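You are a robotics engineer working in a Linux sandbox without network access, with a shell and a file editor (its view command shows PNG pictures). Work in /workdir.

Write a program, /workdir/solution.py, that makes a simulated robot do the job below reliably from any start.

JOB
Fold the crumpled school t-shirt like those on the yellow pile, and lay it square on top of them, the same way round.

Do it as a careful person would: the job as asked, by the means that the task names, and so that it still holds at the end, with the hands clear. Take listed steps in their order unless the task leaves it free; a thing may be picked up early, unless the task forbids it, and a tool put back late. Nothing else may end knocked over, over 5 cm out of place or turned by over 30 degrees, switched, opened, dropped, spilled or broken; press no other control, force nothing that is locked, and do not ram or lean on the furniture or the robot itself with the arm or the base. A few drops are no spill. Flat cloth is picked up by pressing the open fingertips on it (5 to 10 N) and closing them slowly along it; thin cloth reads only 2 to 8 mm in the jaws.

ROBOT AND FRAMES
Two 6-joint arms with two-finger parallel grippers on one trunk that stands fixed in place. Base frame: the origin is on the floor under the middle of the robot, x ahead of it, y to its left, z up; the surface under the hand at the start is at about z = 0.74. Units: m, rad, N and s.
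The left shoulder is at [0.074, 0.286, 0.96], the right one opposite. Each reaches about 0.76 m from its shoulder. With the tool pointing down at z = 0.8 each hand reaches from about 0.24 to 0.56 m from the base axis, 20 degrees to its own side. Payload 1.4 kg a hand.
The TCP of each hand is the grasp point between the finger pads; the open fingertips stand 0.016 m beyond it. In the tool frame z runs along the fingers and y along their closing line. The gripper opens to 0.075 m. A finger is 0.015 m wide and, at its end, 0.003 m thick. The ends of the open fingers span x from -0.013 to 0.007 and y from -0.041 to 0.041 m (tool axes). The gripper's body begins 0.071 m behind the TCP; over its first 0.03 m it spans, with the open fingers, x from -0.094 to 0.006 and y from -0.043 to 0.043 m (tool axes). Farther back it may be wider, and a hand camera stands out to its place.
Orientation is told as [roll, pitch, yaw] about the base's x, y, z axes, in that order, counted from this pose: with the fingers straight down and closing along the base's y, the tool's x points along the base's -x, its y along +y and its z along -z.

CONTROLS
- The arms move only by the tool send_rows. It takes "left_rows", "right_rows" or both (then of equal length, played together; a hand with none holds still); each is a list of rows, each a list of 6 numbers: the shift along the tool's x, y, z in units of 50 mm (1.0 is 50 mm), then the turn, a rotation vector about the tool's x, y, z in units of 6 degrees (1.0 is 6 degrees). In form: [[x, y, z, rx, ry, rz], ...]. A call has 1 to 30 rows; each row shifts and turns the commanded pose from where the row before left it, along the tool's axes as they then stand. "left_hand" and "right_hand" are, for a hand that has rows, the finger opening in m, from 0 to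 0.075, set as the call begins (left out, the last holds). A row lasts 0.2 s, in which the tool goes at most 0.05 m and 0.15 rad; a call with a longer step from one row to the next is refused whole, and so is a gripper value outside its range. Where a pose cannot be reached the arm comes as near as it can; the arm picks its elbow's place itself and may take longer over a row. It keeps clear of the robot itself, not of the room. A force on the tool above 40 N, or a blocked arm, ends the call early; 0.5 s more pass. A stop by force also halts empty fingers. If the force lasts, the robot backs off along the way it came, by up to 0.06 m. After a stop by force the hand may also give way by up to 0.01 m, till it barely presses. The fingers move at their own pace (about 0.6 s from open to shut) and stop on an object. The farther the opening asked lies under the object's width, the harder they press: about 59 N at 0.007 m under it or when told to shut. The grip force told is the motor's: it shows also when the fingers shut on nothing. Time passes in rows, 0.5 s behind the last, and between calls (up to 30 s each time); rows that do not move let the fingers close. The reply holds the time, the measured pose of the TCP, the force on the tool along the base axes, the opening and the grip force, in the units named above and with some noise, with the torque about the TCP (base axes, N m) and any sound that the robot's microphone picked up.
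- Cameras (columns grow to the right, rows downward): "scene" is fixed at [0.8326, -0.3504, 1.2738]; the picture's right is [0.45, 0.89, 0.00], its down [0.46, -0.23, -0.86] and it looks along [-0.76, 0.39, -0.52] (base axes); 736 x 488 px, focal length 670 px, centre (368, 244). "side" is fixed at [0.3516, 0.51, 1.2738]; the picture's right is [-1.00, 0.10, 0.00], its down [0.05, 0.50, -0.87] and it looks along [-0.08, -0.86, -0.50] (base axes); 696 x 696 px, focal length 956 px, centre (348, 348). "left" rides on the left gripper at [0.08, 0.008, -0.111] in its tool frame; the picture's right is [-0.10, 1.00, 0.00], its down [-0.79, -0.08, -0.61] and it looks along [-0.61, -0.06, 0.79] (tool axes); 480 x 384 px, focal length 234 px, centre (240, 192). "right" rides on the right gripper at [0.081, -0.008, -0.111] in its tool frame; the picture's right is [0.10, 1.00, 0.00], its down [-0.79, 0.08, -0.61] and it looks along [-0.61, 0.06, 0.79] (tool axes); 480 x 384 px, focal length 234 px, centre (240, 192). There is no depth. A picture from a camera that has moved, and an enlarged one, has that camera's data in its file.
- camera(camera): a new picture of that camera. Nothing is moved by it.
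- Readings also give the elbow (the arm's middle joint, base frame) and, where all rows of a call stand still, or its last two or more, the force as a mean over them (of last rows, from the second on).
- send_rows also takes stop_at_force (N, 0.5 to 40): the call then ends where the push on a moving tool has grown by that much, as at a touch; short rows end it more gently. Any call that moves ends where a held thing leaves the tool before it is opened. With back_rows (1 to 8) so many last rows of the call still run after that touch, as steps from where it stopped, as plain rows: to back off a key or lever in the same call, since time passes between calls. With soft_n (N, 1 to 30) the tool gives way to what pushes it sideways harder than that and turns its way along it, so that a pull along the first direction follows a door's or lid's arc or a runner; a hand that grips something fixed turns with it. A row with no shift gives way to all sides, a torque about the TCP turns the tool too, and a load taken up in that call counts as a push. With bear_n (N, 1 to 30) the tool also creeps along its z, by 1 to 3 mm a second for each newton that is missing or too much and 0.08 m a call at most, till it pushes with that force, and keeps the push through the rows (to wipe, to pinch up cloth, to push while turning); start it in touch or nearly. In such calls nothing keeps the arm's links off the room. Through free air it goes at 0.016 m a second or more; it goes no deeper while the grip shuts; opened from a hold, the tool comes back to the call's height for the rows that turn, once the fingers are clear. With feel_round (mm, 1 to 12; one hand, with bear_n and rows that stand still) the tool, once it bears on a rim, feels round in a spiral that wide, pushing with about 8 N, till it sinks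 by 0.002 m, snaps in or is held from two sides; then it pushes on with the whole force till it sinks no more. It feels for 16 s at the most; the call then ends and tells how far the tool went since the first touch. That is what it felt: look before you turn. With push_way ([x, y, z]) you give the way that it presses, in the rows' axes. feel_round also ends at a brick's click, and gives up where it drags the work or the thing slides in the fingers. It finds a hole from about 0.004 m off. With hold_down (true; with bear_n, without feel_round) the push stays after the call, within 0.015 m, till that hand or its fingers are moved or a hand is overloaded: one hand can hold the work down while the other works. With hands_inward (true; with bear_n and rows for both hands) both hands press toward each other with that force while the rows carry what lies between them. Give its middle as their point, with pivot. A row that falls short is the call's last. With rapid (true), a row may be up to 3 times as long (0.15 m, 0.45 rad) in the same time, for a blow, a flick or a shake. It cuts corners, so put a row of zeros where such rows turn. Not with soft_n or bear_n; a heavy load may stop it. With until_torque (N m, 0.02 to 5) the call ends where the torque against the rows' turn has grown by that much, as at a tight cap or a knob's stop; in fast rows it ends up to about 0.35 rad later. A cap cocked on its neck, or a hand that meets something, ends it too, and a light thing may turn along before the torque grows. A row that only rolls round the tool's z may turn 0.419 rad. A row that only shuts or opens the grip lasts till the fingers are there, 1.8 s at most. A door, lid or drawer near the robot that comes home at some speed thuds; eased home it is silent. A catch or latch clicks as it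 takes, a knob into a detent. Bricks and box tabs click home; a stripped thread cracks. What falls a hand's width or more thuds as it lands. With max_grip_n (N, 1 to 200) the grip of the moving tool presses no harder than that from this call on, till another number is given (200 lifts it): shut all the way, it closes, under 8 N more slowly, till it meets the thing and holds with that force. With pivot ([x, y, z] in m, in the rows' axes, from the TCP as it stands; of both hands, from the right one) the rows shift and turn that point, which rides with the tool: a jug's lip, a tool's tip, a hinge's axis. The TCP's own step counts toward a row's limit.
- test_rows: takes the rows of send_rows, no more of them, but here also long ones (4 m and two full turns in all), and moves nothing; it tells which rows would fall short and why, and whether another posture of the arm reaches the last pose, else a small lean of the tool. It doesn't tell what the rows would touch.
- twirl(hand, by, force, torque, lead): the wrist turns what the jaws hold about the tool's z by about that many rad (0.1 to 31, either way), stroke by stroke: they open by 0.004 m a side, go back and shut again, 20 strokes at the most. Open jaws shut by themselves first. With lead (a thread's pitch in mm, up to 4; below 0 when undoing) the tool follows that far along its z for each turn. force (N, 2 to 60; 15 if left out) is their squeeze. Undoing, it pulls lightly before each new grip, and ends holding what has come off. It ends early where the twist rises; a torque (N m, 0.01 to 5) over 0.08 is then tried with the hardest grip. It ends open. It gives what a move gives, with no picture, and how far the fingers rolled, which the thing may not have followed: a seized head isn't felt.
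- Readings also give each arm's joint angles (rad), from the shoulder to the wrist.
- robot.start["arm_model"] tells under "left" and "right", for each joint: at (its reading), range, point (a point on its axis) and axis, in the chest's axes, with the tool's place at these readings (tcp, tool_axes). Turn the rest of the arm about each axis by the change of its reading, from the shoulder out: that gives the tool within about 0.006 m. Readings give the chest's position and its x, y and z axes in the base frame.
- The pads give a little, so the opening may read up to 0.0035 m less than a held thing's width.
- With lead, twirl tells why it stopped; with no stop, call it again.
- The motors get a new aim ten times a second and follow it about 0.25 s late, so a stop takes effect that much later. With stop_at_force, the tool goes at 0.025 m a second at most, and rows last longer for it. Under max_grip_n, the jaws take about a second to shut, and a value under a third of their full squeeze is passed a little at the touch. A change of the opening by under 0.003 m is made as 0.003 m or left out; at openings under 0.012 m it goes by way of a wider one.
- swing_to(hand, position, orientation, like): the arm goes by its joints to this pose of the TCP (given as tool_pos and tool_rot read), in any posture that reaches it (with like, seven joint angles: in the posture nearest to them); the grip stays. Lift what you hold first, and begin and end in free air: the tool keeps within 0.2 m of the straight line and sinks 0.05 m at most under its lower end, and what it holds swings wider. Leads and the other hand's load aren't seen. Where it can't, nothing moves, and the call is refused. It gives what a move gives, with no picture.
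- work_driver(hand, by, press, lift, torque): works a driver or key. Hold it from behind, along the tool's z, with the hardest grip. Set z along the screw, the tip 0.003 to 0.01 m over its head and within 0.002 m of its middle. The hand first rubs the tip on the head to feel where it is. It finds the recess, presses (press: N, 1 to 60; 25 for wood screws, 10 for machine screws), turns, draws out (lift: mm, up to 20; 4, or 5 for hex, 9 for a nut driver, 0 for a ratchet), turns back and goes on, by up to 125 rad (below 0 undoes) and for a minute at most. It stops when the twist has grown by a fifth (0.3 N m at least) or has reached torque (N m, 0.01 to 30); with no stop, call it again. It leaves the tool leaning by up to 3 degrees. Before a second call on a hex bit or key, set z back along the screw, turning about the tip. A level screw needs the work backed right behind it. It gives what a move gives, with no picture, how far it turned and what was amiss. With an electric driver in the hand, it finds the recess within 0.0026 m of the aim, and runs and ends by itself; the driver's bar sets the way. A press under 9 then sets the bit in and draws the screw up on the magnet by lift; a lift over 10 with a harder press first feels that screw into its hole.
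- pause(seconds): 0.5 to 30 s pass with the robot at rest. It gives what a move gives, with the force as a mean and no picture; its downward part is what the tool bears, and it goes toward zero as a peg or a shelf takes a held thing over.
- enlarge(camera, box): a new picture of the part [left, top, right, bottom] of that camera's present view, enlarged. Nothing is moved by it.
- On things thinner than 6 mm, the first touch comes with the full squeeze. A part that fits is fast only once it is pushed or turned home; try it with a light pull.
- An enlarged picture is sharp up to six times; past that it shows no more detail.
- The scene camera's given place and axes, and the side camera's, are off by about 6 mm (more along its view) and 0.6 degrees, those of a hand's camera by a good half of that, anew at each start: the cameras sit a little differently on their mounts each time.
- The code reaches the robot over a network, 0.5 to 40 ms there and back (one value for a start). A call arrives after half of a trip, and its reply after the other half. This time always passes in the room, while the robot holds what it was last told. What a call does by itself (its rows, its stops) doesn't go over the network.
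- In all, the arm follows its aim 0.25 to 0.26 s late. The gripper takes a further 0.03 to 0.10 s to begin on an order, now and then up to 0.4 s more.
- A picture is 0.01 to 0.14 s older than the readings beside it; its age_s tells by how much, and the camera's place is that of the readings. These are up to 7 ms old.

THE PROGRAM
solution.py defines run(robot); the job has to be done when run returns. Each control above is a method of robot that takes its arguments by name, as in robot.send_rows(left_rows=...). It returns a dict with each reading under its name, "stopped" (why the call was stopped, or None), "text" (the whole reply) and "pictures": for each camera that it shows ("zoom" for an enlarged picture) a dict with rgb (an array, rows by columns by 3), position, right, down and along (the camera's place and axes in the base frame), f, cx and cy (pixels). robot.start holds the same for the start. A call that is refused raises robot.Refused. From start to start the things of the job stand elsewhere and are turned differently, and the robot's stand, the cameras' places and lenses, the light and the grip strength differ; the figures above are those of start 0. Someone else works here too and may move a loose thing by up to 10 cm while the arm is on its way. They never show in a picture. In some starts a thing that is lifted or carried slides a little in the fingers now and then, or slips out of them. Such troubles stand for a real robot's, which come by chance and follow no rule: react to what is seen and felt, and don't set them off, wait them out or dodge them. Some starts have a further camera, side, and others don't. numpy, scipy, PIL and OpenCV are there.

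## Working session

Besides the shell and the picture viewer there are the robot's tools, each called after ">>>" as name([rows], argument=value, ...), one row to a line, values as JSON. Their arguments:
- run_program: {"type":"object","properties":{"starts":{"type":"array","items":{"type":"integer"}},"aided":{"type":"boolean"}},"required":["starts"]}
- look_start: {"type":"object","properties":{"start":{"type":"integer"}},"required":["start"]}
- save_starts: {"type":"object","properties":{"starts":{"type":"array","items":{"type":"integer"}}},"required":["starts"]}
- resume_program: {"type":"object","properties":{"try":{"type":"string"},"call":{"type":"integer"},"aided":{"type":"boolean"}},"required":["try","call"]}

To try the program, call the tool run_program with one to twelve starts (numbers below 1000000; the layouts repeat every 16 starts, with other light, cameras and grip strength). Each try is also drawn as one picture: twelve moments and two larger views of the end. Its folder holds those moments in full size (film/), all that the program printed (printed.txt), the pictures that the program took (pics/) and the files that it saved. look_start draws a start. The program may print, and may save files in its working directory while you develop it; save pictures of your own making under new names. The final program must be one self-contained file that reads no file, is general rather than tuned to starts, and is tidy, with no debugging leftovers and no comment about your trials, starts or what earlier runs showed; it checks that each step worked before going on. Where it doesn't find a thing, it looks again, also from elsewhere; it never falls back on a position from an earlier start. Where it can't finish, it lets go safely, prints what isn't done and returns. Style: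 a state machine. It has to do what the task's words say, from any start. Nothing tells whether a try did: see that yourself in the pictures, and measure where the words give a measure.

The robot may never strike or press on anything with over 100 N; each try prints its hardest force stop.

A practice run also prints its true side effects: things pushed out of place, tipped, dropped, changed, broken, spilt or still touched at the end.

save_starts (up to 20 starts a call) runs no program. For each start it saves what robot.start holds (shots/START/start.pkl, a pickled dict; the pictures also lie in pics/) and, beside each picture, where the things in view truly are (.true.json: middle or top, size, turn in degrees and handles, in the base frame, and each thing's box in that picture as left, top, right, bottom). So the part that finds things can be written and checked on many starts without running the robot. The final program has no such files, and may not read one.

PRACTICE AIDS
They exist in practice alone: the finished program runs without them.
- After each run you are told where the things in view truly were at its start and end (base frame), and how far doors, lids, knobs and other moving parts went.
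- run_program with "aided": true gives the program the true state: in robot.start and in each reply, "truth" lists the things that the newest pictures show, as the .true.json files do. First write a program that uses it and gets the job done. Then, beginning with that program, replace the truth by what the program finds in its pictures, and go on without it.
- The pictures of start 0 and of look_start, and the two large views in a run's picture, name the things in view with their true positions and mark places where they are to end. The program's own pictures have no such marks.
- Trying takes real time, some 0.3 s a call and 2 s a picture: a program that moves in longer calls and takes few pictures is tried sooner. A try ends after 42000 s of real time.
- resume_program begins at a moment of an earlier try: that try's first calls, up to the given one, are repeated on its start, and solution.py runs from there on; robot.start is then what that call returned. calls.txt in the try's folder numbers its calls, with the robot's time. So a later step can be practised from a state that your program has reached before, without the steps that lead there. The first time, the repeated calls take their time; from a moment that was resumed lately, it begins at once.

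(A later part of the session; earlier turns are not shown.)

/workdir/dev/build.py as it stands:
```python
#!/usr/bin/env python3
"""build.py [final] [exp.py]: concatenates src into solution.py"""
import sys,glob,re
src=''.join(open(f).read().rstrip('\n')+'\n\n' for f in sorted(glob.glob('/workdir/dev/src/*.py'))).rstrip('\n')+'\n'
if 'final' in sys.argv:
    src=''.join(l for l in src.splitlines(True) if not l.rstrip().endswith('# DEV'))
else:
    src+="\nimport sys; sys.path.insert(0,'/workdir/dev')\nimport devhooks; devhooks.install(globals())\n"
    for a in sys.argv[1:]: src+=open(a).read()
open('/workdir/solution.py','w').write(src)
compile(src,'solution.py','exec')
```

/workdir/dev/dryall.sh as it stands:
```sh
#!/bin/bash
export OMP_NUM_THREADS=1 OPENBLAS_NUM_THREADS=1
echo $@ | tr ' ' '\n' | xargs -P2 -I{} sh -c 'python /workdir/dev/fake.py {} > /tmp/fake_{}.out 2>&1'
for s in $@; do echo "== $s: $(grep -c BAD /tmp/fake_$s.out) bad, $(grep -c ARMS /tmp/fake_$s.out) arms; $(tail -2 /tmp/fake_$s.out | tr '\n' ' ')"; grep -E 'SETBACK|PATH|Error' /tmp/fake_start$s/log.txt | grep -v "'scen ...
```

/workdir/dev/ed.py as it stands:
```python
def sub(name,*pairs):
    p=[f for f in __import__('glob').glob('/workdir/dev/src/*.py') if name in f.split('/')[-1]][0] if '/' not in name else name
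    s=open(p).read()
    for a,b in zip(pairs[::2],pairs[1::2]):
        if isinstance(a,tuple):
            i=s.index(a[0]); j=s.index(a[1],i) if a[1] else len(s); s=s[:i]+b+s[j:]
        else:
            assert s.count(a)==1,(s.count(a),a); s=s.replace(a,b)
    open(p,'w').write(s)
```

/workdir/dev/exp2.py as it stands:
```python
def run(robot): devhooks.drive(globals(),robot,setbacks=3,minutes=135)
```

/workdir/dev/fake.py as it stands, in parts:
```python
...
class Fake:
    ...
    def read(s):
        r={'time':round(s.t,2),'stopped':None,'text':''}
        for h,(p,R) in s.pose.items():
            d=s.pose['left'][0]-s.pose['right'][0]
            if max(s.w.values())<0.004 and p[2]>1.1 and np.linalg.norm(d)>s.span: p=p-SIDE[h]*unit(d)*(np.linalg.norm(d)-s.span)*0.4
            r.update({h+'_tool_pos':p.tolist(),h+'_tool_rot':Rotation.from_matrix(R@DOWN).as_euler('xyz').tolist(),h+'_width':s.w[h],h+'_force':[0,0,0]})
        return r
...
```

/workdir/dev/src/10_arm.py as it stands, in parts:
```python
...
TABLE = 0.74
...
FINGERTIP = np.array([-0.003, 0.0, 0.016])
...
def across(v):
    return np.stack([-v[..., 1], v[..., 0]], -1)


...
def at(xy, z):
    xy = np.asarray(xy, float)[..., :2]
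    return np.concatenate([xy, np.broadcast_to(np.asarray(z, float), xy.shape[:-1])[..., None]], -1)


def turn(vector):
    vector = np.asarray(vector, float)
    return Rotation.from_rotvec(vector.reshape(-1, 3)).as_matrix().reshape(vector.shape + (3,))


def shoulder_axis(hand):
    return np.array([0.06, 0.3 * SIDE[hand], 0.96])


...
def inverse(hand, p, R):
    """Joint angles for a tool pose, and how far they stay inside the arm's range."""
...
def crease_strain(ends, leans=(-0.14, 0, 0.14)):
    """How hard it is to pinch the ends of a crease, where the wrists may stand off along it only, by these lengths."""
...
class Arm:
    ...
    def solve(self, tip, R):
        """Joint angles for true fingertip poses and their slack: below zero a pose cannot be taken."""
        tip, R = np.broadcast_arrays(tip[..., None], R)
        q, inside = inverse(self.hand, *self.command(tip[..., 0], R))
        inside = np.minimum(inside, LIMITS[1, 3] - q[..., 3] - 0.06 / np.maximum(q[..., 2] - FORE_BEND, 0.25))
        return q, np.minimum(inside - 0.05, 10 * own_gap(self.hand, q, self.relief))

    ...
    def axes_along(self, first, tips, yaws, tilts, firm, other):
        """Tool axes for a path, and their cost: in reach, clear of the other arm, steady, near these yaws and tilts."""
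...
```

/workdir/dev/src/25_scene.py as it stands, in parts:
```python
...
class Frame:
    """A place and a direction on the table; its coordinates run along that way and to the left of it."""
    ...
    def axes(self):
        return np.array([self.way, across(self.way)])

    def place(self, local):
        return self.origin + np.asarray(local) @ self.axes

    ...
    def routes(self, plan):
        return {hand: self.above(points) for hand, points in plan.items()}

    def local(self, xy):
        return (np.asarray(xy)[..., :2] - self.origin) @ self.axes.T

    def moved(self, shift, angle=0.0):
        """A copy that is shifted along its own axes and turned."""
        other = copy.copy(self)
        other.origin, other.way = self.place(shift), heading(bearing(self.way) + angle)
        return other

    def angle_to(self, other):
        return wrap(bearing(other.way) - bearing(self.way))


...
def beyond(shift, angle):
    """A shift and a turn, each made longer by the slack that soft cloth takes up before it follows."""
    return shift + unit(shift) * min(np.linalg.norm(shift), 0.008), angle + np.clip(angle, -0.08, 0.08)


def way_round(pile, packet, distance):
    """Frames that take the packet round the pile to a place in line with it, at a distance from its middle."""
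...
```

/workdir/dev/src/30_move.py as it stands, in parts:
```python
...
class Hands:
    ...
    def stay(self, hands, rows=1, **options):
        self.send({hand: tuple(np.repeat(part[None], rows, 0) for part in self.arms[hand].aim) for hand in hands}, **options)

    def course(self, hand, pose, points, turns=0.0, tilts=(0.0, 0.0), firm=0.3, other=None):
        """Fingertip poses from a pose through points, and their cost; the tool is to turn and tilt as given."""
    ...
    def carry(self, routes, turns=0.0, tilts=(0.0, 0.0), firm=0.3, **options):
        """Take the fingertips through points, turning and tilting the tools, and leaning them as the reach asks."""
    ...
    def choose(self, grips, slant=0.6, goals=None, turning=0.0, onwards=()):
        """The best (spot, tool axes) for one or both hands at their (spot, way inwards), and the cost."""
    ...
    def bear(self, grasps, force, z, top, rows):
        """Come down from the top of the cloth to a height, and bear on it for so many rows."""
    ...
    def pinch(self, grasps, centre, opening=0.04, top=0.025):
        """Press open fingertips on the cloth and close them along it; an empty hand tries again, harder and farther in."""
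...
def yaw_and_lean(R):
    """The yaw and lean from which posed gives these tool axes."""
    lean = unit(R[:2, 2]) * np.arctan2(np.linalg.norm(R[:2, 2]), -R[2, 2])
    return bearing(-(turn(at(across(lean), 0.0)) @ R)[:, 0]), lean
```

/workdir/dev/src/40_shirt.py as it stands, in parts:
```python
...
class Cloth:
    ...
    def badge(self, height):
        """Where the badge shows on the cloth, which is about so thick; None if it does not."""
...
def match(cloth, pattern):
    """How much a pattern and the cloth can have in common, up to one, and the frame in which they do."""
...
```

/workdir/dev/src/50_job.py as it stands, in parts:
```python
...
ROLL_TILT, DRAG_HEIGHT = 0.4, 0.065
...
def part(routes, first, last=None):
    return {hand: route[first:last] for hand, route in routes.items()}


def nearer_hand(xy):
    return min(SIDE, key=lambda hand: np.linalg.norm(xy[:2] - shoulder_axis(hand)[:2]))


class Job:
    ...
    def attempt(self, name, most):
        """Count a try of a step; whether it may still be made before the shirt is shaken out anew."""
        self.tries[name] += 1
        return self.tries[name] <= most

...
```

```bash
cd /workdir; cat > /tmp/st.py <<'E'
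import glob,re,numpy as np
rows=[]
for f in sorted(glob.glob('runs/02[68]*/log.txt')):
    L=open(f).read().splitlines(); st=''
    for i,l in enumerate(L):
        if 'STATE' in l: st=l.split()[-1]
        if 'max_grip_n' in l:
            def P(l): return {m[0]:(np.array(m[1].split(),float),np.array(m[2].split(),float),eval(m[3]),float(m[4])) for m in re.findall(r'([lr]) n\d+ tip\[([^]]*)\] lag\[([^]]*)\] F(\[[^]]*\]) w([-0-9.]*)',l)}
            a,b,c=P(L[i-2]),P(L[i-1]),P(l)
            for h in c:
                if h in b and h in a: rows.append((b[h][2][2],c[h][2][2],c[h][3]*1000,(b[h][0][2]-a[h][0][2])*1000,c[h][0][2],st,f[5:16],float(re.search(r'dt([\d.]*)',l)[1])))
rows.sort()
print(len(rows))
for r in rows:
    if r[0]<3 or r[2]<1.5: print(*[round(x,3) if not isinstance(x,str) else x for x in r])
print(np.percentile([r[0] for r in rows],[10,25,50,75,90]))
print([ (d,sum(round(r[7])==d for r in rows)) for d in range(1,9)])
E
python /tmp/st.py
```

```text
399
-0.8 8.6 2.4 -1.0 0.742 trail 028_start21 1.8
-0.4 1.4 3.6 -5.0 0.742 take_hem 028_start17 5.6
0.6 -0.7 0.2 -3.0 0.741 second_side 028_start21 5.5
0.6 0.6 2.7 -5.0 0.741 take_hem 028_start19 1.9
0.6 2.2 2.6 -5.0 0.742 turn_over 026_start2/ 1.6
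0.7 1.4 1.8 -5.0 0.741 take_hem 028_start21 1.9
0.9 0.6 3.9 -4.0 0.741 trail 026_start1/ 2.0
1.0 1.6 3.4 -2.0 0.741 take_tip 026_start11 1.8
1.2 0.4 0.0 -4.0 0.742 second_side 028_start21 5.6
1.2 1.7 3.1 -5.0 0.741 take_corners 028_start21 1.8
1.2 1.8 3.0 -5.0 0.741 take_hem 026_start1/ 5.6
1.3 0.8 3.0 -4.0 0.743 second_side 028_start19 1.8
1.3 0.9 4.1 -4.0 0.75 take_corners 028_start17 5.6
1.3 2.8 2.3 -6.0 0.747 take_corners 026_start3/ 1.9
1.3 4.0 2.9 -3.0 0.743 stack 026_start7/ 0.9
1.4 1.3 2.7 -5.0 0.741 take_hem 028_start18 1.7
1.4 1.5 3.1 -5.0 0.742 take_hem 026_start7/ 5.5
1.4 2.4 4.8 -6.0 0.742 trail 026_start5/ 1.9
1.5 2.7 3.5 -5.0 0.741 take_hem 028_start22 5.5
1.6 1.1 3.8 -2.0 0.743 take_corners 028_start18 1.7
1.6 1.5 3.1 -4.0 0.742 take_corners 026_start10 0.9
1.6 1.6 3.2 -4.0 0.741 take_corners 026_start3/ 1.9
1.6 3.0 3.6 -3.0 0.744 first_side 028_start17 5.6
1.6 3.3 3.1 -4.0 0.742 take_hem 026_start10 5.5
1.7 2.5 2.6 -3.0 0.742 take_corners 026_start3/ 1.7
1.8 1.5 2.9 -5.0 0.742 take_corners 026_start3/ 1.9
1.9 2.5 2.7 -4.0 0.743 trail 028_start18 1.7
1.9 3.4 2.3 -4.0 0.74 take_corners 026_start3/ 1.7
2.0 1.9 2.0 -5.0 0.742 take_hem 026_start2/ 2.0
2.0 2.7 3.7 -5.0 0.742 trail 028_start27 1.7
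2.1 1.0 4.0 -5.0 0.741 turn_over 028_start21 1.7
2.2 1.2 0.9 -5.0 0.742 second_side 028_start21 5.6
2.2 1.9 3.2 -2.0 0.746 take_corners 026_start3/ 1.7
2.3 0.7 3.4 -4.0 0.743 roll 026_start10 5.6
2.3 1.8 2.0 -4.0 0.742 second_side 026_start8/ 1.7
2.3 2.8 3.8 -4.0 0.742 take_hem 028_start25 5.5
2.3 3.8 2.8 -4.0 0.742 second_side 028_start24 2.1
2.4 1.0 3.3 -5.0 0.741 take_tip 028_start21 1.7
2.4 1.5 2.5 -1.0 0.747 take_corners 026_start6/ 1.9
2.4 1.8 4.0 -5.0 0.742 turn_over 028_start22 0.9
2.6 2.0 3.7 -4.0 0.742 take_hem 028_start22 5.6
2.6 2.1 2.3 -4.0 0.743 second_side 026_start11 1.8
2.6 2.6 2.6 -4.0 0.742 take_hem 026_start1/ 5.5
2.7 1.1 4.7 -1.0 0.748 take_corners 026_start6/ 5.5
2.7 1.8 2.9 -4.0 0.742 second_side 026_start11 1.8
2.7 2.9 4.9 -2.0 0.743 trail 028_start25 1.9
2.7 4.8 4.5 -5.0 0.742 turn_over 028_start19 2.1
2.8 1.2 3.0 -4.0 0.743 stack 028_start23 1.1
2.8 1.9 3.7 -5.0 0.741 take_hem 028_start23 5.6
2.8 2.5 2.4 -4.0 0.741 second_side 028_start17 5.6
2.8 3.2 2.7 -4.0 0.742 take_hem 026_start8/ 1.7
2.8 5.1 2.5 -5.0 0.742 take_hem 026_start15 1.7
2.9 3.1 3.8 -5.0 0.742 second_side 026_start9/ 5.5
2.9 4.3 2.0 -5.0 0.741 take_corners 026_start3/ 1.9
2.9 4.4 3.4 -4.0 0.743 take_hem 026_start11 1.7
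3.4 0.9 0.0 -3.0 0.747 roll 028_start16 5.5
5.3 3.7 0.0 -2.0 0.747 take_hem 026_start1/ 5.5
5.8 5.2 0.0 -1.0 0.747 take_corners 026_start3/ 1.9
7.3 6.9 0.3 -1.0 0.745 roll 026_start10 5.5
9.8 5.5 0.0 0.0 0.747 roll 028_start19 5.5
30.4 31.0 0.0 7.0 0.78 take_corners 026_start1/ 2.1
[2.56 3.8  5.4  6.5  7.42]
[(1, 16), (2, 262), (3, 0), (4, 0), (5, 0), (6, 121), (7, 0), (8, 0)]
```

```bash
cd /workdir; cp -r dev/src dev/src_v7b; python - <<'E'
import sys; sys.path.insert(0,'dev')
from ed import sub
sub('10_arm',"""        self.width = reading[self.hand + '_width']
""","""        self.width, self.push = reading[self.hand + '_width'], reading[self.hand + '_force'][2]
""")
sub('30_move',"self.bear(grasps, force, z, top, 3)","self.bear(grasps, force, z, top)",
'''    def bear(self, grasps, force, z, top, rows):
        """Come down from the top of the cloth to a height, and bear on it for so many rows."""''',
'''    def bear(self, grasps, force, z, top):
        """Come down from the top of the cloth to a height, and bear on it till the push shows."""''',
"""        self.stay(grasps, rows, bear_n=force, touching=True)
""","""        for _ in range(3):
            self.stay(grasps, 2, bear_n=force, touching=True)
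            if min(self.arms[hand].push for hand in grasps) > 0.6 * force:
                break
""","self.bear(grasps, 9, TABLE, top, 6)","self.bear(grasps, 9, TABLE, top)",
"60 * np.maximum(0.03 - gaps.min(-1), 0)","120 * np.maximum(0.032 - gaps.min(-1), 0)")
sub('25_scene',("def way_round(",None),'''def way_round(pile, packet, berth):
    """Frames that take the packet round the pile to a berth in its frame, and turn it the same way."""
    shares, start, askew = np.linspace(0, 1, 13), pile.local(packet.origin), pile.angle_to(packet)
    shift, angle = beyond(berth - start, -askew)
    line, angles = start + shares[:, None] * shift, askew + angle * np.minimum(1.4 * shares, 1)
    keep_out = np.where(berth, np.abs(berth), (pile.length + 0.07, pile.width + 0.07))
    keep_out = keep_out + np.minimum(0.07 * np.abs(angles), 0.035)[:, None] * (berth != 0)
    line[1:] /= np.minimum((np.abs(line) / keep_out).max(1), 1)[1:, None]
    return [pile.moved(*step) for step in zip(line, angles)]
''')
sub('50_job',("    def stage(self):","        badge = at(pile.place(pile.badge)"),'''    def berth(self):
        """Where the packet is to wait, in the pile's frame: beyond its collar, or beside it if that is out of reach."""
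        pile, packet = self.pile, self.packet
        base = pile.local(shoulder_axis(nearer_hand(pile.origin)))
        ahead = np.array([(pile.length + packet.length) / 2 + 0.028, 0])
        if np.linalg.norm(ahead - base) < 0.76:
            return ahead
        return np.array([0, np.sign(base[1]) * ((pile.width + packet.width) / 2 + 0.04)])

    def stage(self):
        """Slide the packet round the pile until it lies in line with it."""
        packet, pile = self.packet, self.pile
        self.undone = 'the folded shirt is not on the pile'
''',
("        distance, (along, sideways) = (pile.length","        allowed = 0.012 + 0.005"),"""        berth = self.berth()
        along, sideways = Frame(berth, berth).local(pile.local(packet.origin))
""","-0.025 < along - distance < 0.05","-0.025 < along < 0.05","way_round(pile, packet, distance)","way_round(pile, packet, berth)",
'''Take the packet by the middle of its fold, and draw''','''Take the packet by the middle of the edge that faces the pile, and draw''',
"""        spot, goal = packet.place((0.004 - packet.length / 2, 0)), pile.place((0.012 - packet.length / 2, 0))
""","""        back = np.sign(self.berth())
        edge = -back * (packet.length, packet.width) / 2
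        spot, goal = packet.place(edge + 0.004 * back), pile.place(edge + 0.012 * back)
""","hands.choose({hand: (spot, across(packet.way))}, 0.5","hands.choose({hand: (spot, across(packet.origin - spot))}, 0.5",
"self.pinch(grasps, top=0.04)\n        self.stacking","self.pinch(grasps, opening=0.06 if back[1] else 0.04, top=0.04)\n        self.stacking",
"packet.fullness > 0.88 and packet.overhang < 0.022 and abs(packet.badge[1]) < 0.022","packet.fullness > 0.94 and packet.overhang < 0.022 and abs(packet.badge[1]) < 0.017",
"if fit > 0.89 and self.attempt('second side', 3):","if fit > 0.91 and self.attempt('second side', 3):",
"""        held = [] if self.ends is None""","""        if self.folds:
            return self.take_tip
        held = [] if self.ends is None""")
E
python dev/build.py dev/exp2.py; time dev/dryall.sh 12 0 1 9;  for s in 12 0 1 9; do grep -E 'first \[|roll |tuck|shove|\] stack ' /tmp/fake_start$s/log.txt | sed 's/np.float64//g; s/array//g' | cut -c1-230; done
```

```text
== 12: 0 bad, 0 arms; None None robot time 232 cpu 33 
PATH survey take_tip start_afresh trail trail try_span lay_down take_corners spread lay_down take_hem lay_flat first_side second_side roll stage stage stack square_up square_up
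== 0: 0 bad, 0 arms; None None robot time 236 cpu 36 
PATH survey take_tip start_afresh trail trail try_span lay_down take_corners spread lay_down take_hem lay_flat first_side second_side roll stage stage stack square_up square_up
== 1: 0 bad, 1 arms; None None robot time 261 cpu 38 
PATH survey take_tip start_afresh trail trail try_span lay_down take_corners spread lay_down take_hem lay_flat first_side second_side roll stage stage stage stack square_up square_up
== 9: 0 bad, 1 arms; None None robot time 255 cpu 37 
PATH survey take_tip start_afresh trail trail try_span lay_down take_corners spread lay_down take_hem lay_flat first_side second_side roll stage stage stack square_up square_up
[95 116s 20] first [((11.2), -1, ([0.435, 0.26 ]), -100), ((22.6), -1, ([0.585, 0.185]), -150)]
[111 138s 23] tuck 0.3 [('left', ([0.511, 0.223]), ([-1.74,  0.  ,  0.  ])), ('right', ([ 0.451, -0.122]), ([1.402, 0.   , 0.   ]))]
[124 154s 24] roll 2.9 [('left', ([0.476, 0.052]), ([-0.171,  0.43 , -0.074])), ('right', ([0.325, 0.078]), ([ 2.971,  0.43 , -0.074]))]
[144 182s 28] shove left 0.32 13 13 [-2.793  0.525  0.191] [-0.209  0.751 -0.159] hold [ 0.036 -0.042] [ 0.58  -0.096  0.74 ] 2.58 [0.214 0.144]
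[154 198s 29] stack right 0.24 [0.88  0.222 0.269] [ 0.591 -0.146] [ 0.742 -0.309]
[170 216s 31] shove right 0.24 4 4 [0.175 0.688 0.121] [0.21  0.546 0.116] hold [-0.     0.009] [ 0.676 -0.255  0.787] 0.04 [-0.025 -0.001]
PATH survey take_tip start_afresh trail trail try_span lay_down take_corners spread lay_down take_hem lay_flat first_side second_side roll stage stage stack square_up square_up
[95 122s 24] first [((15.9), 1, ([ 0.51 , -0.205]), 120), ((13.8), 1, ([ 0.45, -0.19]), 110), ((14.1), 1, ([0.285, 0.08 ]), -20), ((16.4), 1, ([0.585, 0.08 ]), -140), ((19.3), -1, ([0.51 , 0.215]), -120), ((18.8), -1, ([0.45 , 0.1
[108 144s 26] tuck 0.28 [('right', ([ 0.515, -0.139]), ([-1.219,  0.   ,  0.   ])), ('left', ([0.395, 0.19 ]), ([-1.219,  0.   ,  0.   ]))]
[121 160s 28] roll 4.85 [('left', ([ 0.306, -0.024]), ([-2.793,  0.328,  0.119])), ('right', ([0.452, 0.028]), ([0.348, 0.492, 0.179]))]
[140 184s 31] shove right 0.09 13 13 [1.745 0.    0.   ] [-0.279  0.403 -0.116] hold [ 0.003 -0.029] [ 0.604 -0.501  0.74 ] -2.02 [-0.448 -0.04 ]
[151 200s 33] stack right 0.11 [-1.634  0.     0.   ] [ 0.5   -0.463] [ 0.256 -0.465]
[167 220s 35] shove right 0.0 4 4 [-0.524  0.     0.   ] [-0.524  0.     0.   ] hold [0. 0.] [ 0.346 -0.465  0.786] 0.0 [-0.025  0.001]
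PATH survey take_tip start_afresh trail trail try_span lay_down take_corners spread lay_down take_hem lay_flat first_side second_side roll stage stage stack square_up square_up
[105 128s 24] first [((12.5), 1, ([0.555, 0.02 ]), -130), ((12.5), 1, ([0.3 , 0.02]), -20)]
[118 150s 26] tuck 0.26 [('left', ([0.477, 0.051]), ([0.883, 0.111, 0.135])), ('right', ([ 0.252, -0.218]), ([0.883, 0.   , 0.   ]))]
[131 169s 28] roll 3.5 [('left', ([ 0.363, -0.09 ]), ([-0.686,  0.473, -0.387])), ('right', ([ 0.482, -0.187]), ([-0.686, -0.135,  0.111]))]
[150 195s 31] shove right 3.94 9 13 [-1.571  0.     0.209] [0.592 0.521 0.351] hold [ 0.017 -0.015] [ 0.614 -0.482  0.74 ] 2.32 [0.424 0.498]
[161 212s 34] shove right 0.55 13 13 [-0.873  0.269 -0.321] [-0.758  0.608 -0.576] hold [-0.003 -0.   ] [ 0.599 -0.723  0.74 ] 0.11 [ 0.016 -0.259]
[172 226s 35] stack right 0.76 [-1.495  0.053 -0.696] [ 0.499 -0.726] [ 0.256 -0.714]
[188 246s 37] shove right 0.04 4 4 [-0.873  0.18  -0.214] [-0.873  0.09  -0.107] hold [0. 0.] [ 0.346 -0.71   0.787] 0.0 [-0.026  0.008]
PATH survey take_tip start_afresh trail trail try_span lay_down take_corners spread lay_down take_hem lay_flat first_side second_side roll stage stage stage stack square_up square_up
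[104 130s 23] first [((13.9), -1, ([0.57, 0.05]), 140), ((13.9), -1, ([0.57 , 0.005]), 130)]
[123 157s 26] tuck 0.44 [('right', ([0.496, 0.002]), ([ 2.444,  0.134, -0.112])), ('left', ([0.23 , 0.229]), ([-0.698, -0.201,  0.168]))]
[139 179s 29] roll 2.46 [('left', ([0.465, 0.238]), ([ 0.871, -0.169, -0.2  ])), ('right', ([0.367, 0.122]), ([0.871, 0.281, 0.334]))]
[158 204s 33] shove left 0.3 13 13 [ 1.396 -0.012 -0.069] [-1.147  0.316 -0.7  ] hold [-0.033 -0.042] [ 0.519 -0.161  0.74 ] -2.54 [-0.222  0.141]
[168 220s 34] stack right 0.06 [1.509 0.    0.   ] [ 0.453 -0.112] [ 0.208 -0.114]
[184 239s 36] shove right 0.0 4 4 [0.698 0.    0.   ] [0.698 0.    0.   ] hold [0. 0.] [ 0.299 -0.104  0.786] 0.0 [-0.022  0.014]
PATH survey take_tip start_afresh trail trail try_span lay_down take_corners spread lay_down take_hem lay_flat first_side second_side roll stage stage stack square_up square_up
real	1m15.488s
user	2m19.059s
sys	0m7.083s
```

```bash
cd /workdir; grep ARMS /tmp/fake_1.out /tmp/fake_9.out; for s in 1 9; do t=$(grep ARMS /tmp/fake_$s.out | head -1 | cut -d' ' -f2); grep -A3 -B3 " ${t}s dt" /tmp/fake_start$s/log.txt | cut -c1-200; done
python - <<'E'
import sys; sys.path.insert(0,'dev')
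from ed import sub
sub('30_move',"""        q, slack = self.arms[hand].solve(at(spot, TABLE) + shifts, turn(at(-across(tilts), 0.0)) @ R[:, None])
""","""        tips, axes = at(spot, TABLE) + shifts, turn(at(-across(tilts), 0.0)) @ R[:, None]
        q, slack = self.arms[hand].solve(tips, axes)
""","""        return R[order], q[order], cost[order]""","""        true = inverse(hand, tips - axes[order] @ FINGERTIP, axes[order])[0]
        return R[order], np.concatenate([q[order], true], 1), cost[order]""",
"their joint angles and costs; the best first.","their joint angles (as read, then true) and costs; the best first.")
E
python dev/build.py dev/exp2.py; python - <<'E'
import re
s=open('/workdir/dev/replay.py').read()
s=s.replace("r.update({h+'_tool_pos'","r.update({h+'_tool_pos'").replace("h+'_force':[0,0,0]","h+'_force':[0,0,9]"); open('/workdir/dev/replay.py','w').write(s)
s=open('/workdir/dev/fake.py').read()
s=s.replace("h+'_force':[0,0,0]","h+'_force':[0,0,9]"); open('/workdir/dev/fake.py','w').write(s)
E
N=1 python dev/replay.py runs/028*/state_*roll.z 2>&1 | grep -E 'start|roll|cost|gap' | cut -c1-200 | awk '/start/{c=0} {if(c++<4)print}'
```

```text
/tmp/fake_1.out:ARMS 176.5 -0.0
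/tmp/fake_9.out:ARMS 193.3 -0.0
   134 174.0s dt0.9 real0 l n2 tip[ 0.363 -0.09   0.744] lag[0. 0. 0.] F[0, 0, 0] w0.045 | r n2 tip[ 0.482 -0.187  0.744] lag[-0.  0.  0.] F[0, 0, 0] w0.045 ['bear_n'] 
   135 174.9s dt0.9 real0 l n2 tip[ 0.363 -0.09   0.744] lag[0. 0. 0.] F[0, 0, 0] w0.045 | r n2 tip[ 0.482 -0.187  0.744] lag[-0.  0.  0.] F[0, 0, 0] w0.045 ['bear_n'] 
   136 175.8s dt0.9 real0 l n2 tip[ 0.363 -0.09   0.744] lag[0. 0. 0.] F[0, 0, 0] w0.045 | r n2 tip[ 0.482 -0.187  0.744] lag[-0.  0.  0.] F[0, 0, 0] w0.045 ['bear_n'] 
   137 176.5s dt0.7 real0 l n1 tip[ 0.363 -0.09   0.744] lag[0. 0. 6.] F[0, 0, 0] w0.003 | r n1 tip[ 0.482 -0.187  0.744] lag[-0.  0.  6.] F[0, 0, 0] w0.003 ['max_grip_n', 'left_hand', 'right_hand'] 
   138 180.6s dt4.1 real0 l n18 tip[ 0.393 -0.05   0.861] lag[0. 0. 6.] F[0, 0, 0] w0.003 | r n18 tip[ 0.515 -0.15   0.861] lag[-0.  0.  6.] F[0, 0, 0] w0.003 [] 
   139 182.5s dt1.9 real0 l n7 tip[0.482 0.058 0.762] lag[-0.  0.  0.] F[0, 0, 0] w0.003 | r n7 tip[ 0.604 -0.042  0.762] lag[ 0. -0.  0.] F[0, 0, 0] w0.003 [] 
   140 183.2s dt0.7 real0 l n1 tip[0.482 0.058 0.762] lag[-0.  0.  0.] F[0, 0, 0] w0.025 | r n1 tip[ 0.604 -0.042  0.762] lag[ 0. -0.  0.] F[0, 0, 0] w0.025 ['left_hand', 'right_hand'] 
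   145 188.4s dt0.7 real0 l n1 tip[0.465 0.238 0.744] lag[0. 0. 6.] F[0, 0, 0] w0.003 | r n1 tip[0.367 0.122 0.744] lag[ 0. -0.  6.] F[0, 0, 0] w0.003 ['max_grip_n', 'left_hand', 'right_hand'] 
   146 190.9s dt2.5 real0 l n10 tip[0.504 0.207 0.861] lag[0. 0. 6.] F[0, 0, 0] w0.003 | r n10 tip[0.404 0.088 0.861] lag[0. 0. 6.] F[0, 0, 0] w0.003 [] 
   147 192.6s dt1.7 real0 l n6 tip[0.611 0.117 0.762] lag[0. 0. 0.] F[0, 0, 0] w0.003 | r n6 tip[ 0.511 -0.002  0.762] lag[-0. -0.  0.] F[0, 0, 0] w0.003 [] 
   148 193.3s dt0.7 real0 l n1 tip[0.611 0.117 0.762] lag[0. 0. 0.] F[0, 0, 0] w0.025 | r n1 tip[ 0.511 -0.002  0.762] lag[-0. -0.  0.] F[0, 0, 0] w0.025 ['left_hand', 'right_hand'] 
   149 195.2s dt1.9 real0 l n7 tip[0.63  0.101 0.852] lag[ 0.  0. -0.] F[0, 0, 0] w0.025 | r n7 tip[ 0.53  -0.018  0.852] lag[-0. -0. -0.] F[0, 0, 0] w0.025 [] 
   150 198.3s dt3.1 real0 l n13 tip[0.63  0.101 0.852] lag[0. 0. 0.] F[0, 0, 0] w0.025 | r n13 tip[ 0.266 -0.1    1.058] lag[ 0.  0. -0.] F[0, 0, 0] w0.075 ['rapid', 'right_hand'] 
   152 199.8s dt1.5 real0 r n5 tip[ 0.259 -0.106  1.193] lag[ 0.  0. -0.] F[0, 0, 0] w0.075 ['rapid', 'right_hand'] 
028_start16/state_0148_roll.z
    [0 0s 0] roll 4.57 [('left', array([ 0.303, -0.04 ]), array([-2.749,  0.322,  0.134])), ('right', array([0.439, 0.016]), array([0.654, 0.346, 0.266]))]
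  n 10 gap 0.011 l in 0.13 own 0.001 [ 0.3  -0.05  0.83] r in 0.08 own 0.122 [0.43 0.01 0.83]
  n 3 gap 0.032 l in 0.53 own 0.001 [ 0.3  -0.05  0.76] r in 1.10 own 0.056 [0.43 0.01 0.76]
028_start16/state_0172_roll.z
    [0 0s 0] roll 4.71 [('left', array([ 0.309, -0.049]), array([-2.775,  0.326,  0.125])), ('right', array([0.452, 0.005]), array([0.628, 0.353, 0.256]))]
  n 29 gap 0.032 l in 0.20 own 0.008 [ 0.31 -0.06  0.83] r in 0.14 own 0.060 [0.44 0.   0.83]
  n 3 gap 0.035 l in 0.50 own 0.008 [ 0.31 -0.06  0.76] r in 1.07 own 0.056 [0.44 0.   0.76]
028_start17/state_0142_roll.z
    [0 0s 0] roll 7.89 [('left', array([ 0.283, -0.137]), array([-2.854, -0.084, -0.025])), ('right', array([ 0.421, -0.133]), array([0.288, 0.167, 0.05 ]))]
  n 11 gap 0.009 l in 0.20 own 0.018 [ 0.28 -0.14  0.83] r in 0.23 own 0.113 [ 0.42 -0.14  0.82]
  n 3 gap 0.016 l in 0.40 own 0.006 [ 0.28 -0.14  0.76] r in 0.79 own 0.047 [ 0.42 -0.14  0.76]
028_start19/state_0151_roll.z
    [0 0s 0] roll 4.33 [('left', array([0.481, 0.059]), array([-2.295, -0.058, -0.065])), ('right', array([ 0.399, -0.033]), array([0.846, 0.52 , 0.588]))]
  n 14 gap 0.023 l in 0.22 own 0.052 [0.49 0.05 0.83] r in 0.20 own 0.081 [ 0.39 -0.03  0.83]
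  n 3 gap 0.023 l in 0.31 own 0.007 [0.49 0.05 0.77] r in 0.39 own 0.015 [ 0.39 -0.03  0.76]
028_start19/state_0178_roll.z
    [0 0s 0] roll 4.4 [('left', array([0.479, 0.068]), array([-2.26 , -0.056, -0.067])), ('right', array([ 0.401, -0.026]), array([0.881, 0.5  , 0.606]))]
  n 8 gap 0.023 l in 0.14 own 0.024 [0.48 0.06 0.83] r in 0.33 own 0.081 [ 0.39 -0.03  0.83]
  n 3 gap 0.022 l in 0.34 own 0.007 [0.48 0.06 0.77] r in 0.42 own 0.014 [ 0.39 -0.03  0.76]
028_start22/state_0129_roll.z
    [0 0s 0] roll 5.52 [('left', array([0.439, 0.017]), array([ 0.593, -0.145, -0.098])), ('right', array([ 0.304, -0.03 ]), array([0.332, 0.165, 0.057]))]
  n 16 gap 0.015 l in 0.14 own 0.101 [0.44 0.02 0.83] r in 0.14 own 0.037 [ 0.29 -0.02  0.83]
  n 3 gap 0.019 l in 0.20 own 0.046 [0.44 0.02 0.76] r in 0.78 own 0.002 [ 0.29 -0.02  0.76]
028_start23/state_0100_roll.z
    [0 0s 0] roll 2.99 [('left', array([0.503, 0.085]), array([ 1.222, -0.149, -0.41 ])), ('right', array([ 0.456, -0.046]), array([1.222, 0.149, 0.41 ]))]
  n 11 gap 0.051 l in 0.16 own 0.092 [0.5  0.09 0.83] r in 0.23 own 0.128 [ 0.45 -0.05  0.83]
  n 3 gap 0.051 l in 0.46 own 0.026 [0.5  0.09 0.76] r in 1.02 own 0.062 [ 0.45 -0.05  0.77]
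028_start24/state_0097_roll.z
    [0 0s 0] roll 8.44 [('left', array([0.437, 0.075]), array([ 0.497, -0.23 , -0.125])), ('right', array([0.299, 0.042]), array([0.236, 0.   , 0.   ]))]
    [0 0s 0] travel cost 26.6
  n 25 gap -0.005 l in 0.12 own 0.061 [0.44 0.07 0.83] r in 0.11 own 0.055 [0.29 0.05 0.83]
028_start25/state_0097_roll.z
    [0 0s 0] roll 4.16 [('left', array([0.526, 0.21 ]), array([0.768, 0.   , 0.   ])), ('right', array([0.427, 0.114]), array([0.768, 0.565, 0.546]))]
  n 17 gap 0.032 l in 0.09 own 0.096 [0.53 0.21 0.83] r in 0.27 own 0.078 [0.42 0.11 0.83]
  n 3 gap 0.032 l in 0.26 own 0.047 [0.53 0.21 0.76] r in 1.00 own 0.014 [0.42 0.11 0.76]
```

```bash
cd /workdir; for f in runs/02[68]*/log.txt; do grep -E '   grasps|\] second \[|\] half' $f | sed "s/array//g; s/^\[[^]]*\]//" | awk -v f=${f:5:12} '{print f, $0}' | cut -c1-200; done | grep -v half | head -60
```

```text
026_start0/l    grasps [('right', ([0.26 , 0.026]), ([ 0.179, -0.172, -0.031])), ('left', ([0.605, 0.089]), ([-0.082,  0.435, -0.036]))]
026_start0/l  second [ 0.41  -0.147] [-0.152  0.988] [0.08  0.102] [-0.106 -0.084] 0.01
026_start1/l    grasps [('left', ([ 0.253, -0.108]), ([ 0.281, -0.168, -0.048])), ('right', ([ 0.603, -0.101]), ([0.281, 0.503, 0.145]))]
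026_start10/    grasps [('left', ([0.236, 0.044]), ([ 0.323, -0.248, -0.083])), ('right', ([0.586, 0.065]), ([0.323, 0.662, 0.222]))]
026_start10/  second [0.277 0.062] [ 0.991 -0.132] [0.125 0.053] [-0.05  -0.123] 0.033
026_start11/    grasps [('right', ([0.25 , 0.021]), ([ 0.215, -0.256, -0.056])), ('left', ([0.592, 0.095]), ([0.215, 0.426, 0.093]))]
026_start11/  second [ 0.366 -0.109] [0.003 1.   ] [0.087 0.096] [-0.097 -0.088] 0.017
026_start15/    grasps [('right', ([0.253, 0.032]), ([ 0.204, -0.171, -0.035])), ('left', ([0.595, 0.103]), ([-0.058,  0.348, -0.02 ]))]
026_start15/  second [ 0.414 -0.142] [-0.186  0.983] [0.09  0.094] [-0.091 -0.086] 0.009
026_start2/l    grasps [('right', ([ 0.61 , -0.095]), ([-0.353,  0.491, -0.181])), ('left', ([0.281, 0.026]), ([-0.353, -0.082,  0.03 ]))]
026_start2/l  second [ 0.409 -0.143] [-0.173  0.985] [0.095 0.09 ] [-0.078 -0.082] 0.01
026_start6/l    grasps [('right', ([0.231, 0.021]), ([ 0.246, -0.423, -0.106])), ('left', ([0.57 , 0.107]), ([0.246, 0.339, 0.085]))]
026_start6/l  second [ 0.347 -0.132] [0.166 0.986] [0.094 0.081] [-0.079 -0.092] 0.013
026_start7/l    grasps [('right', ([0.247, 0.02 ]), ([ 0.256, -0.253, -0.066])), ('left', ([0.585, 0.109]), ([0.256, 0.338, 0.088]))]
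026_start7/l  second [ 0.354 -0.114] [0.17  0.985] [0.094 0.082] [-0.079 -0.091] 0.017
026_start8/l    grasps [('right', ([0.255, 0.028]), ([ 0.189, -0.257, -0.049])), ('left', ([0.599, 0.093]), ([0.189, 0.429, 0.082]))]
026_start8/l  second [ 0.348 -0.109] [0.137 0.991] [0.085 0.072] [-0.088 -0.101] 0.034
026_start9/l    grasps [('left', ([0.272, 0.093]), ([-0.269, -0.084,  0.023])), ('right', ([ 0.61, -0.  ]), ([-0.008,  0.611, -0.005]))]
026_start9/l  second [0.345 0.371] [ 0.289 -0.957] [0.085 0.116] [0.097 0.066] 0.012
028_start16/    grasps [('right', ([ 0.61 , -0.099]), ([-0.329,  0.496, -0.169])), ('left', ([0.279, 0.014]), ([-0.329,  0.   ,  0.   ]))]
028_start16/  second [ 0.45  -0.195] [-0.377  0.926] [0.093 0.085] [-0.075 -0.083] 0.012
028_start17/    grasps [('right', ([ 0.58 , -0.259]), ([-0.525,  0.227, -0.131])), ('left', ([ 0.277, -0.083]), ([-0.525,  0.   ,  0.   ]))]
028_start17/  second [ 0.381 -0.336] [-0.065  0.998] [0.099 0.086] [-0.069 -0.082] 0.007
028_start19/    grasps [('right', ([ 0.611, -0.103]), ([0.169, 0.516, 0.088])), ('left', ([ 0.266, -0.162]), ([ 0.693, -0.403, -0.334]))]
028_start19/  second [ 0.614 -0.142] [-0.776  0.63 ] [0.075 0.088] [0.07  0.057] 0.01
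028_start21/    grasps [('left', ([0.572, 0.104]), ([0.482, 0.387, 0.202])), ('right', ([ 0.262, -0.058]), ([ 0.482, -0.155, -0.081]))]
028_start21/  second [0.438 0.154] [-0.355 -0.935] [0.085 0.081] [0.077 0.081] 0.011
028_start21/  second [0.426 0.16 ] [-0.322 -0.947] [0.068 0.08 ] [0.103 0.091] 0.013
028_start21/  second [0.427 0.16 ] [-0.327 -0.945] [0.069 0.078] [0.1   0.091] 0.013
028_start22/    grasps [('right', ([ 0.598, -0.096]), ([-0.396,  0.403, -0.168])), ('left', ([0.275, 0.039]), ([-0.396,  0.   ,  0.   ]))]
028_start22/  second [ 0.444 -0.192] [-0.331  0.944] [0.089 0.089] [-0.081 -0.081] 0.009
028_start23/    grasps [('left', ([0.258, 0.024]), ([ 0.426, -0.079, -0.036])), ('right', ([0.603, 0.081]), ([0.426, 0.636, 0.288]))]
028_start23/  second [0.291 0.088] [ 0.944 -0.33 ] [0.095 0.074] [-0.07  -0.091] 0.011
028_start24/    grasps [('right', ([0.261, 0.052]), ([ 0.185, -0.172, -0.032])), ('left', ([0.605, 0.117]), ([-0.077,  0.609, -0.047]))]
028_start24/  second [ 0.403 -0.134] [-0.18   0.984] [0.076 0.089] [-0.093 -0.081] 0.018
028_start25/    grasps [('right', ([0.26, 0.1 ]), ([ 0.031, -0.174, -0.005])), ('left', ([0.61 , 0.111]), ([-0.231,  0.68 , -0.16 ]))]
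028_start25/  second [0.594 0.011] [-0.614  0.79 ] [0.104 0.054] [0.057 0.107] 0.027
```

```bash
cd /workdir; python - <<'E'
import sys; sys.path.insert(0,'dev')
from ed import sub
sub('10_arm',"def crease_strain(ends, leans=(-0.14, 0, 0.14)):","def crease_strain(ends, leans=(-0.14, -0.1, -0.05, 0, 0.05, 0.1, 0.14)):",
"""        least = np.min([np.linalg.norm(reach + lean * away, axis=-1) for lean in leans], 0)
        total = total + 5 * np.maximum(least - 0.47, 0).sum(-1)
""","""        costs = [5 * np.maximum(np.linalg.norm(reach + lean * away, axis=-1) - 0.47, 0) + 12 * lean ** 2 for lean in leans]
        total = total + np.min(costs, 0).sum(-1)
""")
sub('30_move',"def carry(self, routes, turns=0.0, tilts=(0.0, 0.0), firm=0.3, **options):","def carry(self, routes, turns=0.0, tilts=(0.0, 0.0), firm=0.3, leans=None, **options):",
"""turning and tilting the tools, and leaning them as the reach asks.""","""turning the tools and tilting them from their leans, as far as the reach allows.""",
"""            paths[hand] = self.course(hand, self.arms[hand].pose, routes[hand], turns, tilts, firm, body)[0]""",
"""            wanted = tilts + leans[hand] if leans else tilts
            paths[hand] = self.course(hand, routes[hand], turns, wanted, firm, body)""",
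"def lay_crease(self, routes, out, tilt=0.6):","def lay_crease(self, routes, out, tilt=0.6, leans=None):",
"self.carry(routes, tilts=tilts, firm=6, step=0.04)","self.carry(routes, tilts=tilts, firm=6, leans=leans, step=0.04)",
"tilts=tilts[-1], firm=2, step=0.04)","tilts=tilts[-1], firm=2, leans=leans, step=0.04)",
'''    def course(self, hand, pose, points, turns=0.0, tilts=(0.0, 0.0), firm=0.3, other=None):
        """Fingertip poses from a pose through points, and their cost; the tool is to turn and tilt as given."""
''','''    def course(self, hand, points, turns, tilts, firm, other):
        """Fingertip poses from the present one through points; the tool is to turn and tilt as given."""
        pose = self.arms[hand].pose
''',"""        axes, cost = self.arms[hand].axes_along(pose[1], path[:, :3], yaw + path[:, 3], path[:, 4:], firm, other)
        return (path[:, :3], axes), cost
""","""        return path[:, :3], self.arms[hand].axes_along(pose[1], path[:, :3], yaw + path[:, 3], path[:, 4:], firm, other)
""")
sub('10_arm',"Tool axes for a path, and their cost: in","Tool axes for a path: in","picks[::-1]], totals.min()","picks[::-1]]")
sub('50_job',"""        hands.carry(part(routes, 0, 5), firm=6, step=0.045)
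        hands.lay_crease(part(routes, 5), -strip.way, ROLL_TILT)
""","""        leans = {hand: yaw_and_lean(R)[1] for hand, (_, R) in grasps.items()}
        hands.carry(part(routes, 0, 5), firm=6, leans=leans, step=0.045)
        hands.lay_crease(part(routes, 5), -strip.way, ROLL_TILT, leans)
""")
E
grep -n 'course(' dev/src/*; python dev/build.py dev/exp2.py; time dev/dryall.sh 0 1 9 18 5 8;  for s in 0 1 9 18 5 8; do echo "-- $s"; grep -E 'lay site|  grasps|roll [0-9]|tuck|first \[' /tmp/fake_start$s/log.txt | sed 's/np.float64//g; s/array//g' | cut -c1-250; done
```

```text
dev/src/30_move.py:102:    def course(self, hand, points, turns, tilts, firm, other):
dev/src/30_move.py:123:            paths[hand] = self.course(hand, routes[hand], turns, wanted, firm, body)
== 0: 0 bad, 0 arms; None None robot time 219 cpu 57 
PATH survey take_tip start_afresh trail trail try_span lay_down take_corners spread lay_down take_hem lay_flat first_side second_side roll stage stage stack square_up square_up
== 1: 0 bad, 0 arms; None None robot time 238 cpu 62 
PATH survey take_tip start_afresh trail trail try_span lay_down take_corners spread lay_down take_hem lay_flat first_side second_side roll stage stage stage stack square_up square_up
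== 9: 0 bad, 0 arms; None None robot time 223 cpu 52 
PATH survey take_tip start_afresh trail trail try_span lay_down take_corners spread lay_down take_hem lay_flat first_side second_side roll stage stage stack square_up square_up
== 18: 0 bad, 0 arms; None None robot time 256 cpu 58 
PATH survey take_tip start_afresh trail trail try_span lay_down take_corners spread lay_down take_hem lay_flat turn_over spread lay_down take_hem lay_flat first_side second_side roll stage stage stack square_up square_up
== 5: 0 bad, 0 arms; None None robot time 231 cpu 40 
PATH survey take_tip start_afresh trail trail try_span lay_down take_corners spread lay_down take_hem lay_flat first_side second_side roll stage stage stage stack square_up square_up
== 8: 0 bad, 1 arms; None None robot time 209 cpu 38 
PATH survey take_tip start_afresh trail trail try_span lay_down take_corners spread lay_down take_hem lay_flat first_side second_side roll stage stage stack square_up square_up
-- 0
[78 98s 29] lay site [0.27 0.05] [ 0.94  -0.342] 0.28
[85 112s 39] first [((14.8), 1, ([0.585, 0.11 ]), -140), ((13.0), 1, ([0.57 , 0.065]), -130), ((15.4), -1, ([0.51, 0.2 ]), -120), ((13.6), -1, ([0.45 , 0.185]), -110)]
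[85 112s 39]   grasps [('left', ([0.322, 0.122]), ([-0.352,  0.   ,  0.   ])), ('right', ([0.651, 0.001]), ([0.171, 0.774, 0.134]))]
[96 130s 42] tuck 0.16 [('left', ([0.492, 0.096]), ([0.878, 0.   , 0.   ])), ('right', ([ 0.267, -0.172]), ([0.878, 0.   , 0.   ]))]
[107 145s 45] roll 2.83 [('left', ([ 0.379, -0.044]), ([-0.694,  0.537, -0.447])), ('right', ([ 0.497, -0.143]), ([-0.694, -0.067,  0.056]))]
-- 1
[85 104s 32] lay site [ 0.225 -0.22 ] [1. 0.] 0.51
[95 120s 39] first [((12.7), 1, ([0.555, 0.02 ]), -130), ((13.0), 1, ([0.285, 0.02 ]), -20)]
[95 120s 39]   grasps [('left', ([ 0.248, -0.135]), ([ 0.266, -0.337, -0.092])), ('right', ([ 0.598, -0.134]), ([0.266, 0.505, 0.138]))]
[106 140s 42] tuck 0.26 [('left', ([0.477, 0.051]), ([0.883, 0.111, 0.135])), ('right', ([ 0.252, -0.218]), ([0.883, 0.   , 0.   ]))]
[117 156s 45] roll 3.5 [('left', ([ 0.363, -0.09 ]), ([-0.686,  0.473, -0.387])), ('right', ([ 0.482, -0.187]), ([-0.686, -0.135,  0.111]))]
-- 9
[87 109s 33] lay site [0.225 0.215] [1. 0.] 0.49
[97 124s 38] first [((14.3), -1, ([0.57, 0.05]), 140), ((14.1), -1, ([0.57 , 0.005]), 130)]
[97 124s 38]   grasps [('right', ([0.25 , 0.128]), ([-0.26 , -0.337,  0.09 ])), ('left', ([0.6  , 0.129]), ([-0.26 ,  0.506, -0.135]))]
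[108 144s 40] tuck 0.23 [('right', ([ 0.49 , -0.028]), ([-0.861,  0.057, -0.066])), ('left', ([0.267, 0.241]), ([-0.861,  0.   ,  0.   ]))]
[119 157s 43] roll 2.67 [('left', ([0.498, 0.213]), ([ 0.708, -0.133, -0.113])), ('right', ([0.382, 0.114]), ([0.708, 0.464, 0.397]))]
-- 18
[75 99s 29] lay site [0.27 0.05] [ 0.94  -0.342] 0.28
[99 138s 37] lay site [ 0.585 -0.13 ] [-0.643  0.766] 0.09
[106 150s 47] first [((9.4), 1, ([ 0.51 , -0.205]), 120), ((9.5), 1, ([ 0.45, -0.19]), 110), ((12.3), -1, ([ 0.585, -0.1  ]), 140), ((12.4), -1, ([ 0.555, -0.07 ]), 130)]
[106 150s 47]   grasps [('right', ([ 0.502, -0.166]), ([-0.869,  0.   ,  0.   ])), ('left', ([0.276, 0.101]), ([-0.869,  0.   ,  0.   ]))]
[117 170s 49] tuck 0.36 [('right', ([ 0.565, -0.144]), ([ 2.104,  0.089, -0.15 ])), ('left', ([0.391, 0.16 ]), ([-1.037,  0.   ,  0.   ]))]
[128 185s 50] roll 2.93 [('left', ([0.473, 0.008]), ([-2.605,  0.075,  0.045])), ('right', ([ 0.341, -0.071]), ([0.537, 0.525, 0.312]))]
-- 5
[81 104s 20] lay site [ 0.36 -0.28] [0.5   0.866] 0.42
[88 117s 26] first [((9.5), 1, ([ 0.54 , -0.205]), 130), ((9.6), 1, ([ 0.51 , -0.205]), 120), ((20.3), -1, ([ 0.66, -0.07]), 150), ((19.5), -1, ([ 0.63 , -0.085]), 140)]
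[88 117s 26]   grasps [('right', ([ 0.297, -0.216]), ([ 1.052, -0.173, -0.303])), ('left', ([0.47 , 0.088]), ([-2.09,  0.  ,  0.  ]))]
[99 138s 28] tuck 0.45 [('right', ([ 0.585, -0.133]), ([ 2.276,  0.17 , -0.199])), ('left', ([0.361, 0.136]), ([-0.865,  0.   ,  0.   ]))]
[110 152s 29] roll 2.85 [('left', ([ 0.465, -0.004]), ([-2.434,  0.   ,  0.   ])), ('right', ([ 0.351, -0.102]), ([0.707, 0.464, 0.397]))]
-- 8
[76 97s 18] lay site [0.255 0.005] [0.985 0.174] 0.35
[83 111s 26] first [((13.7), 1, ([ 0.45 , -0.145]), 110), ((15.9), 1, ([ 0.495, -0.145]), 120), ((9.5), -1, ([ 0.285, -0.085]), 20), ((15.4), -1, ([ 0.66, -0.07]), 150), ((16.6), -1, ([0.435, 0.245]), -100), ((20.1), -1, ([0.51, 0.23]), -120)]
[83 111s 26]   grasps [('right', ([ 0.294, -0.076]), ([0.177, 0.   , 0.   ])), ('left', ([ 0.639, -0.014]), ([-0.085,  0.783, -0.067]))]
[94 128s 28] tuck 0.48 [('right', ([ 0.28 , -0.001]), ([0.35, 0.  , 0.  ])), ('left', ([0.609, 0.119]), ([0.35 , 0.492, 0.179]))]
[105 143s 30] roll 2.76 [('left', ([0.447, 0.057]), ([-1.218,  0.151, -0.409])), ('right', ([ 0.5  , -0.088]), ([ 1.923, -0.121,  0.328]))]
real	2m41.850s
user	4m52.888s
sys	0m17.707s
```

```bash
cd /workdir; python - <<'E'
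import glob,re,collections,numpy as np
T=collections.defaultdict(list)
for f in sorted(glob.glob('runs/028*/log.txt')):
    st='';k=0
    for l in open(f):
        if 'STATE' in l: st=l.split()[-1]; k=0
        m=re.match(r'   \d+ [\d.]+s dt([\d.]+) real(\d+) [lr] n(\d+)',l)
        if m:
            k+=1; T[st,k].append((float(m[1]),int(m[2]),float(m[1])-0.5-0.2*int(m[3])))
for (st,k),v in T.items():
    v=np.array(v)
    if len(v)>3 and v[:,1].mean()>60: print(st,k,len(v),np.round(v.mean(0),1))
E
```

```text
take_tip 4 19 [ 2.2 93.6  1.5]
trail 1 41 [  6.7 219.7   0.3]
trail 2 41 [ 2.2 69.   0. ]
trail 3 41 [ 2.9 91.9  0.3]
try_span 1 22 [  4.2 157.6   0.7]
lay_down 1 38 [  5.9 221.9   0.9]
take_corners 4 18 [ 2.  85.8  1.3]
spread 1 23 [  4.8 212.    0.8]
take_hem 4 14 [  3.4 127.4   2.7]
lay_flat 1 14 [  4.9 157.5   1. ]
lay_flat 2 14 [  5.  149.4   0.3]
turn_over 4 6 [ 1.7 77.7  1. ]
first_side 4 8 [  3.7 131.1   3. ]
first_side 5 8 [  4.4 148.5   0.4]
first_side 6 8 [  4.2 140.2   0.4]
first_side 7 8 [ 1.5 66.1  0.8]
second_side 4 10 [  4.  164.7   3.3]
second_side 5 8 [ 2.1 91.4  0.2]
second_side 6 8 [  2.3 105.6   0.4]
second_side 7 8 [ 1.8 71.8  1.1]
roll 4 9 [  3.9 244.    3.2]
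recover 1 4 [ 1.6 67.5  0.9]
roll 5 7 [  3.3 169.7   0.4]
roll 6 7 [  2.1 104.9   0.4]
roll 7 7 [ 1.7 61.7  1. ]
roll 8 7 [ 2.5 66.9  0.2]
stage 4 12 [3.900e+00 1.745e+02 1.000e-01]
stack 4 6 [ 1.3 64.5  0.6]
stack 5 6 [ 1.8 71.3  0.1]
stack 6 6 [2.60e+00 1.39e+02 1.00e-01]
trail 8 18 [ 1.9 73.2  1.2]
trail 9 5 [ 2.5 83.6  1.8]
```

```bash
cd /workdir; grep -h -E "_hand'" runs/028*/log.txt | grep -E ' n1 ' | sed -E 's/^ +[0-9]+ [0-9.]+s dt([0-9.]+) real[0-9]+ (.*)/\1 \2/' | awk '{two=($0 ~ /\| r/)?"two":"one"; g=($0 ~ /max_grip/)?"shut":"open"; print two,g,int($1)}' | sort | uniq -c; for s in 16 22 23 24; do echo $s $(grep -E "_hand'" runs/028*start$s/log.txt | grep -E ' n1 .*\| r' | sed -E 's/^ +[0-9]+ [0-9.]+s dt([0-9.]+).*/\1/'); done; sed -n 78,84p runs/028*start25/calls.txt | cut -c1-400
```

```text
      2 one open 0
     28 one open 1
      4 one shut 0
     49 one shut 1
      6 one shut 2
      7 one shut 5
     29 two open 0
     46 two open 1
      1 two open 2
      2 two open 5
      1 two open 6
      2 two shut 0
     32 two shut 1
      9 two shut 2
     22 two shut 5
16 1.0 2.0 0.9 2.0 1.0 1.8 0.9 1.9 0.9 2.0 1.4 1.7 1.0 1.7 1.4 5.5 1.3 1.9 1.0
22 1.0 5.5 0.9 0.9 0.9 5.6 1.3 5.5 1.0 5.6 1.0 5.5 1.3
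23 1.0 5.6 0.9 5.6 0.9 5.6 0.9 5.5 1.0
24 1.0 1.8 1.0 1.8 0.9 2.1 1.3 1.9 1.0
78 132.9 s send_rows
79 138.4 s send_rows
80 143.2 s send_rows
81 147.6 s send_rows
82 153.1 s send_rows
83 154.8 s send_rows
84 158.5 s send_rows
```

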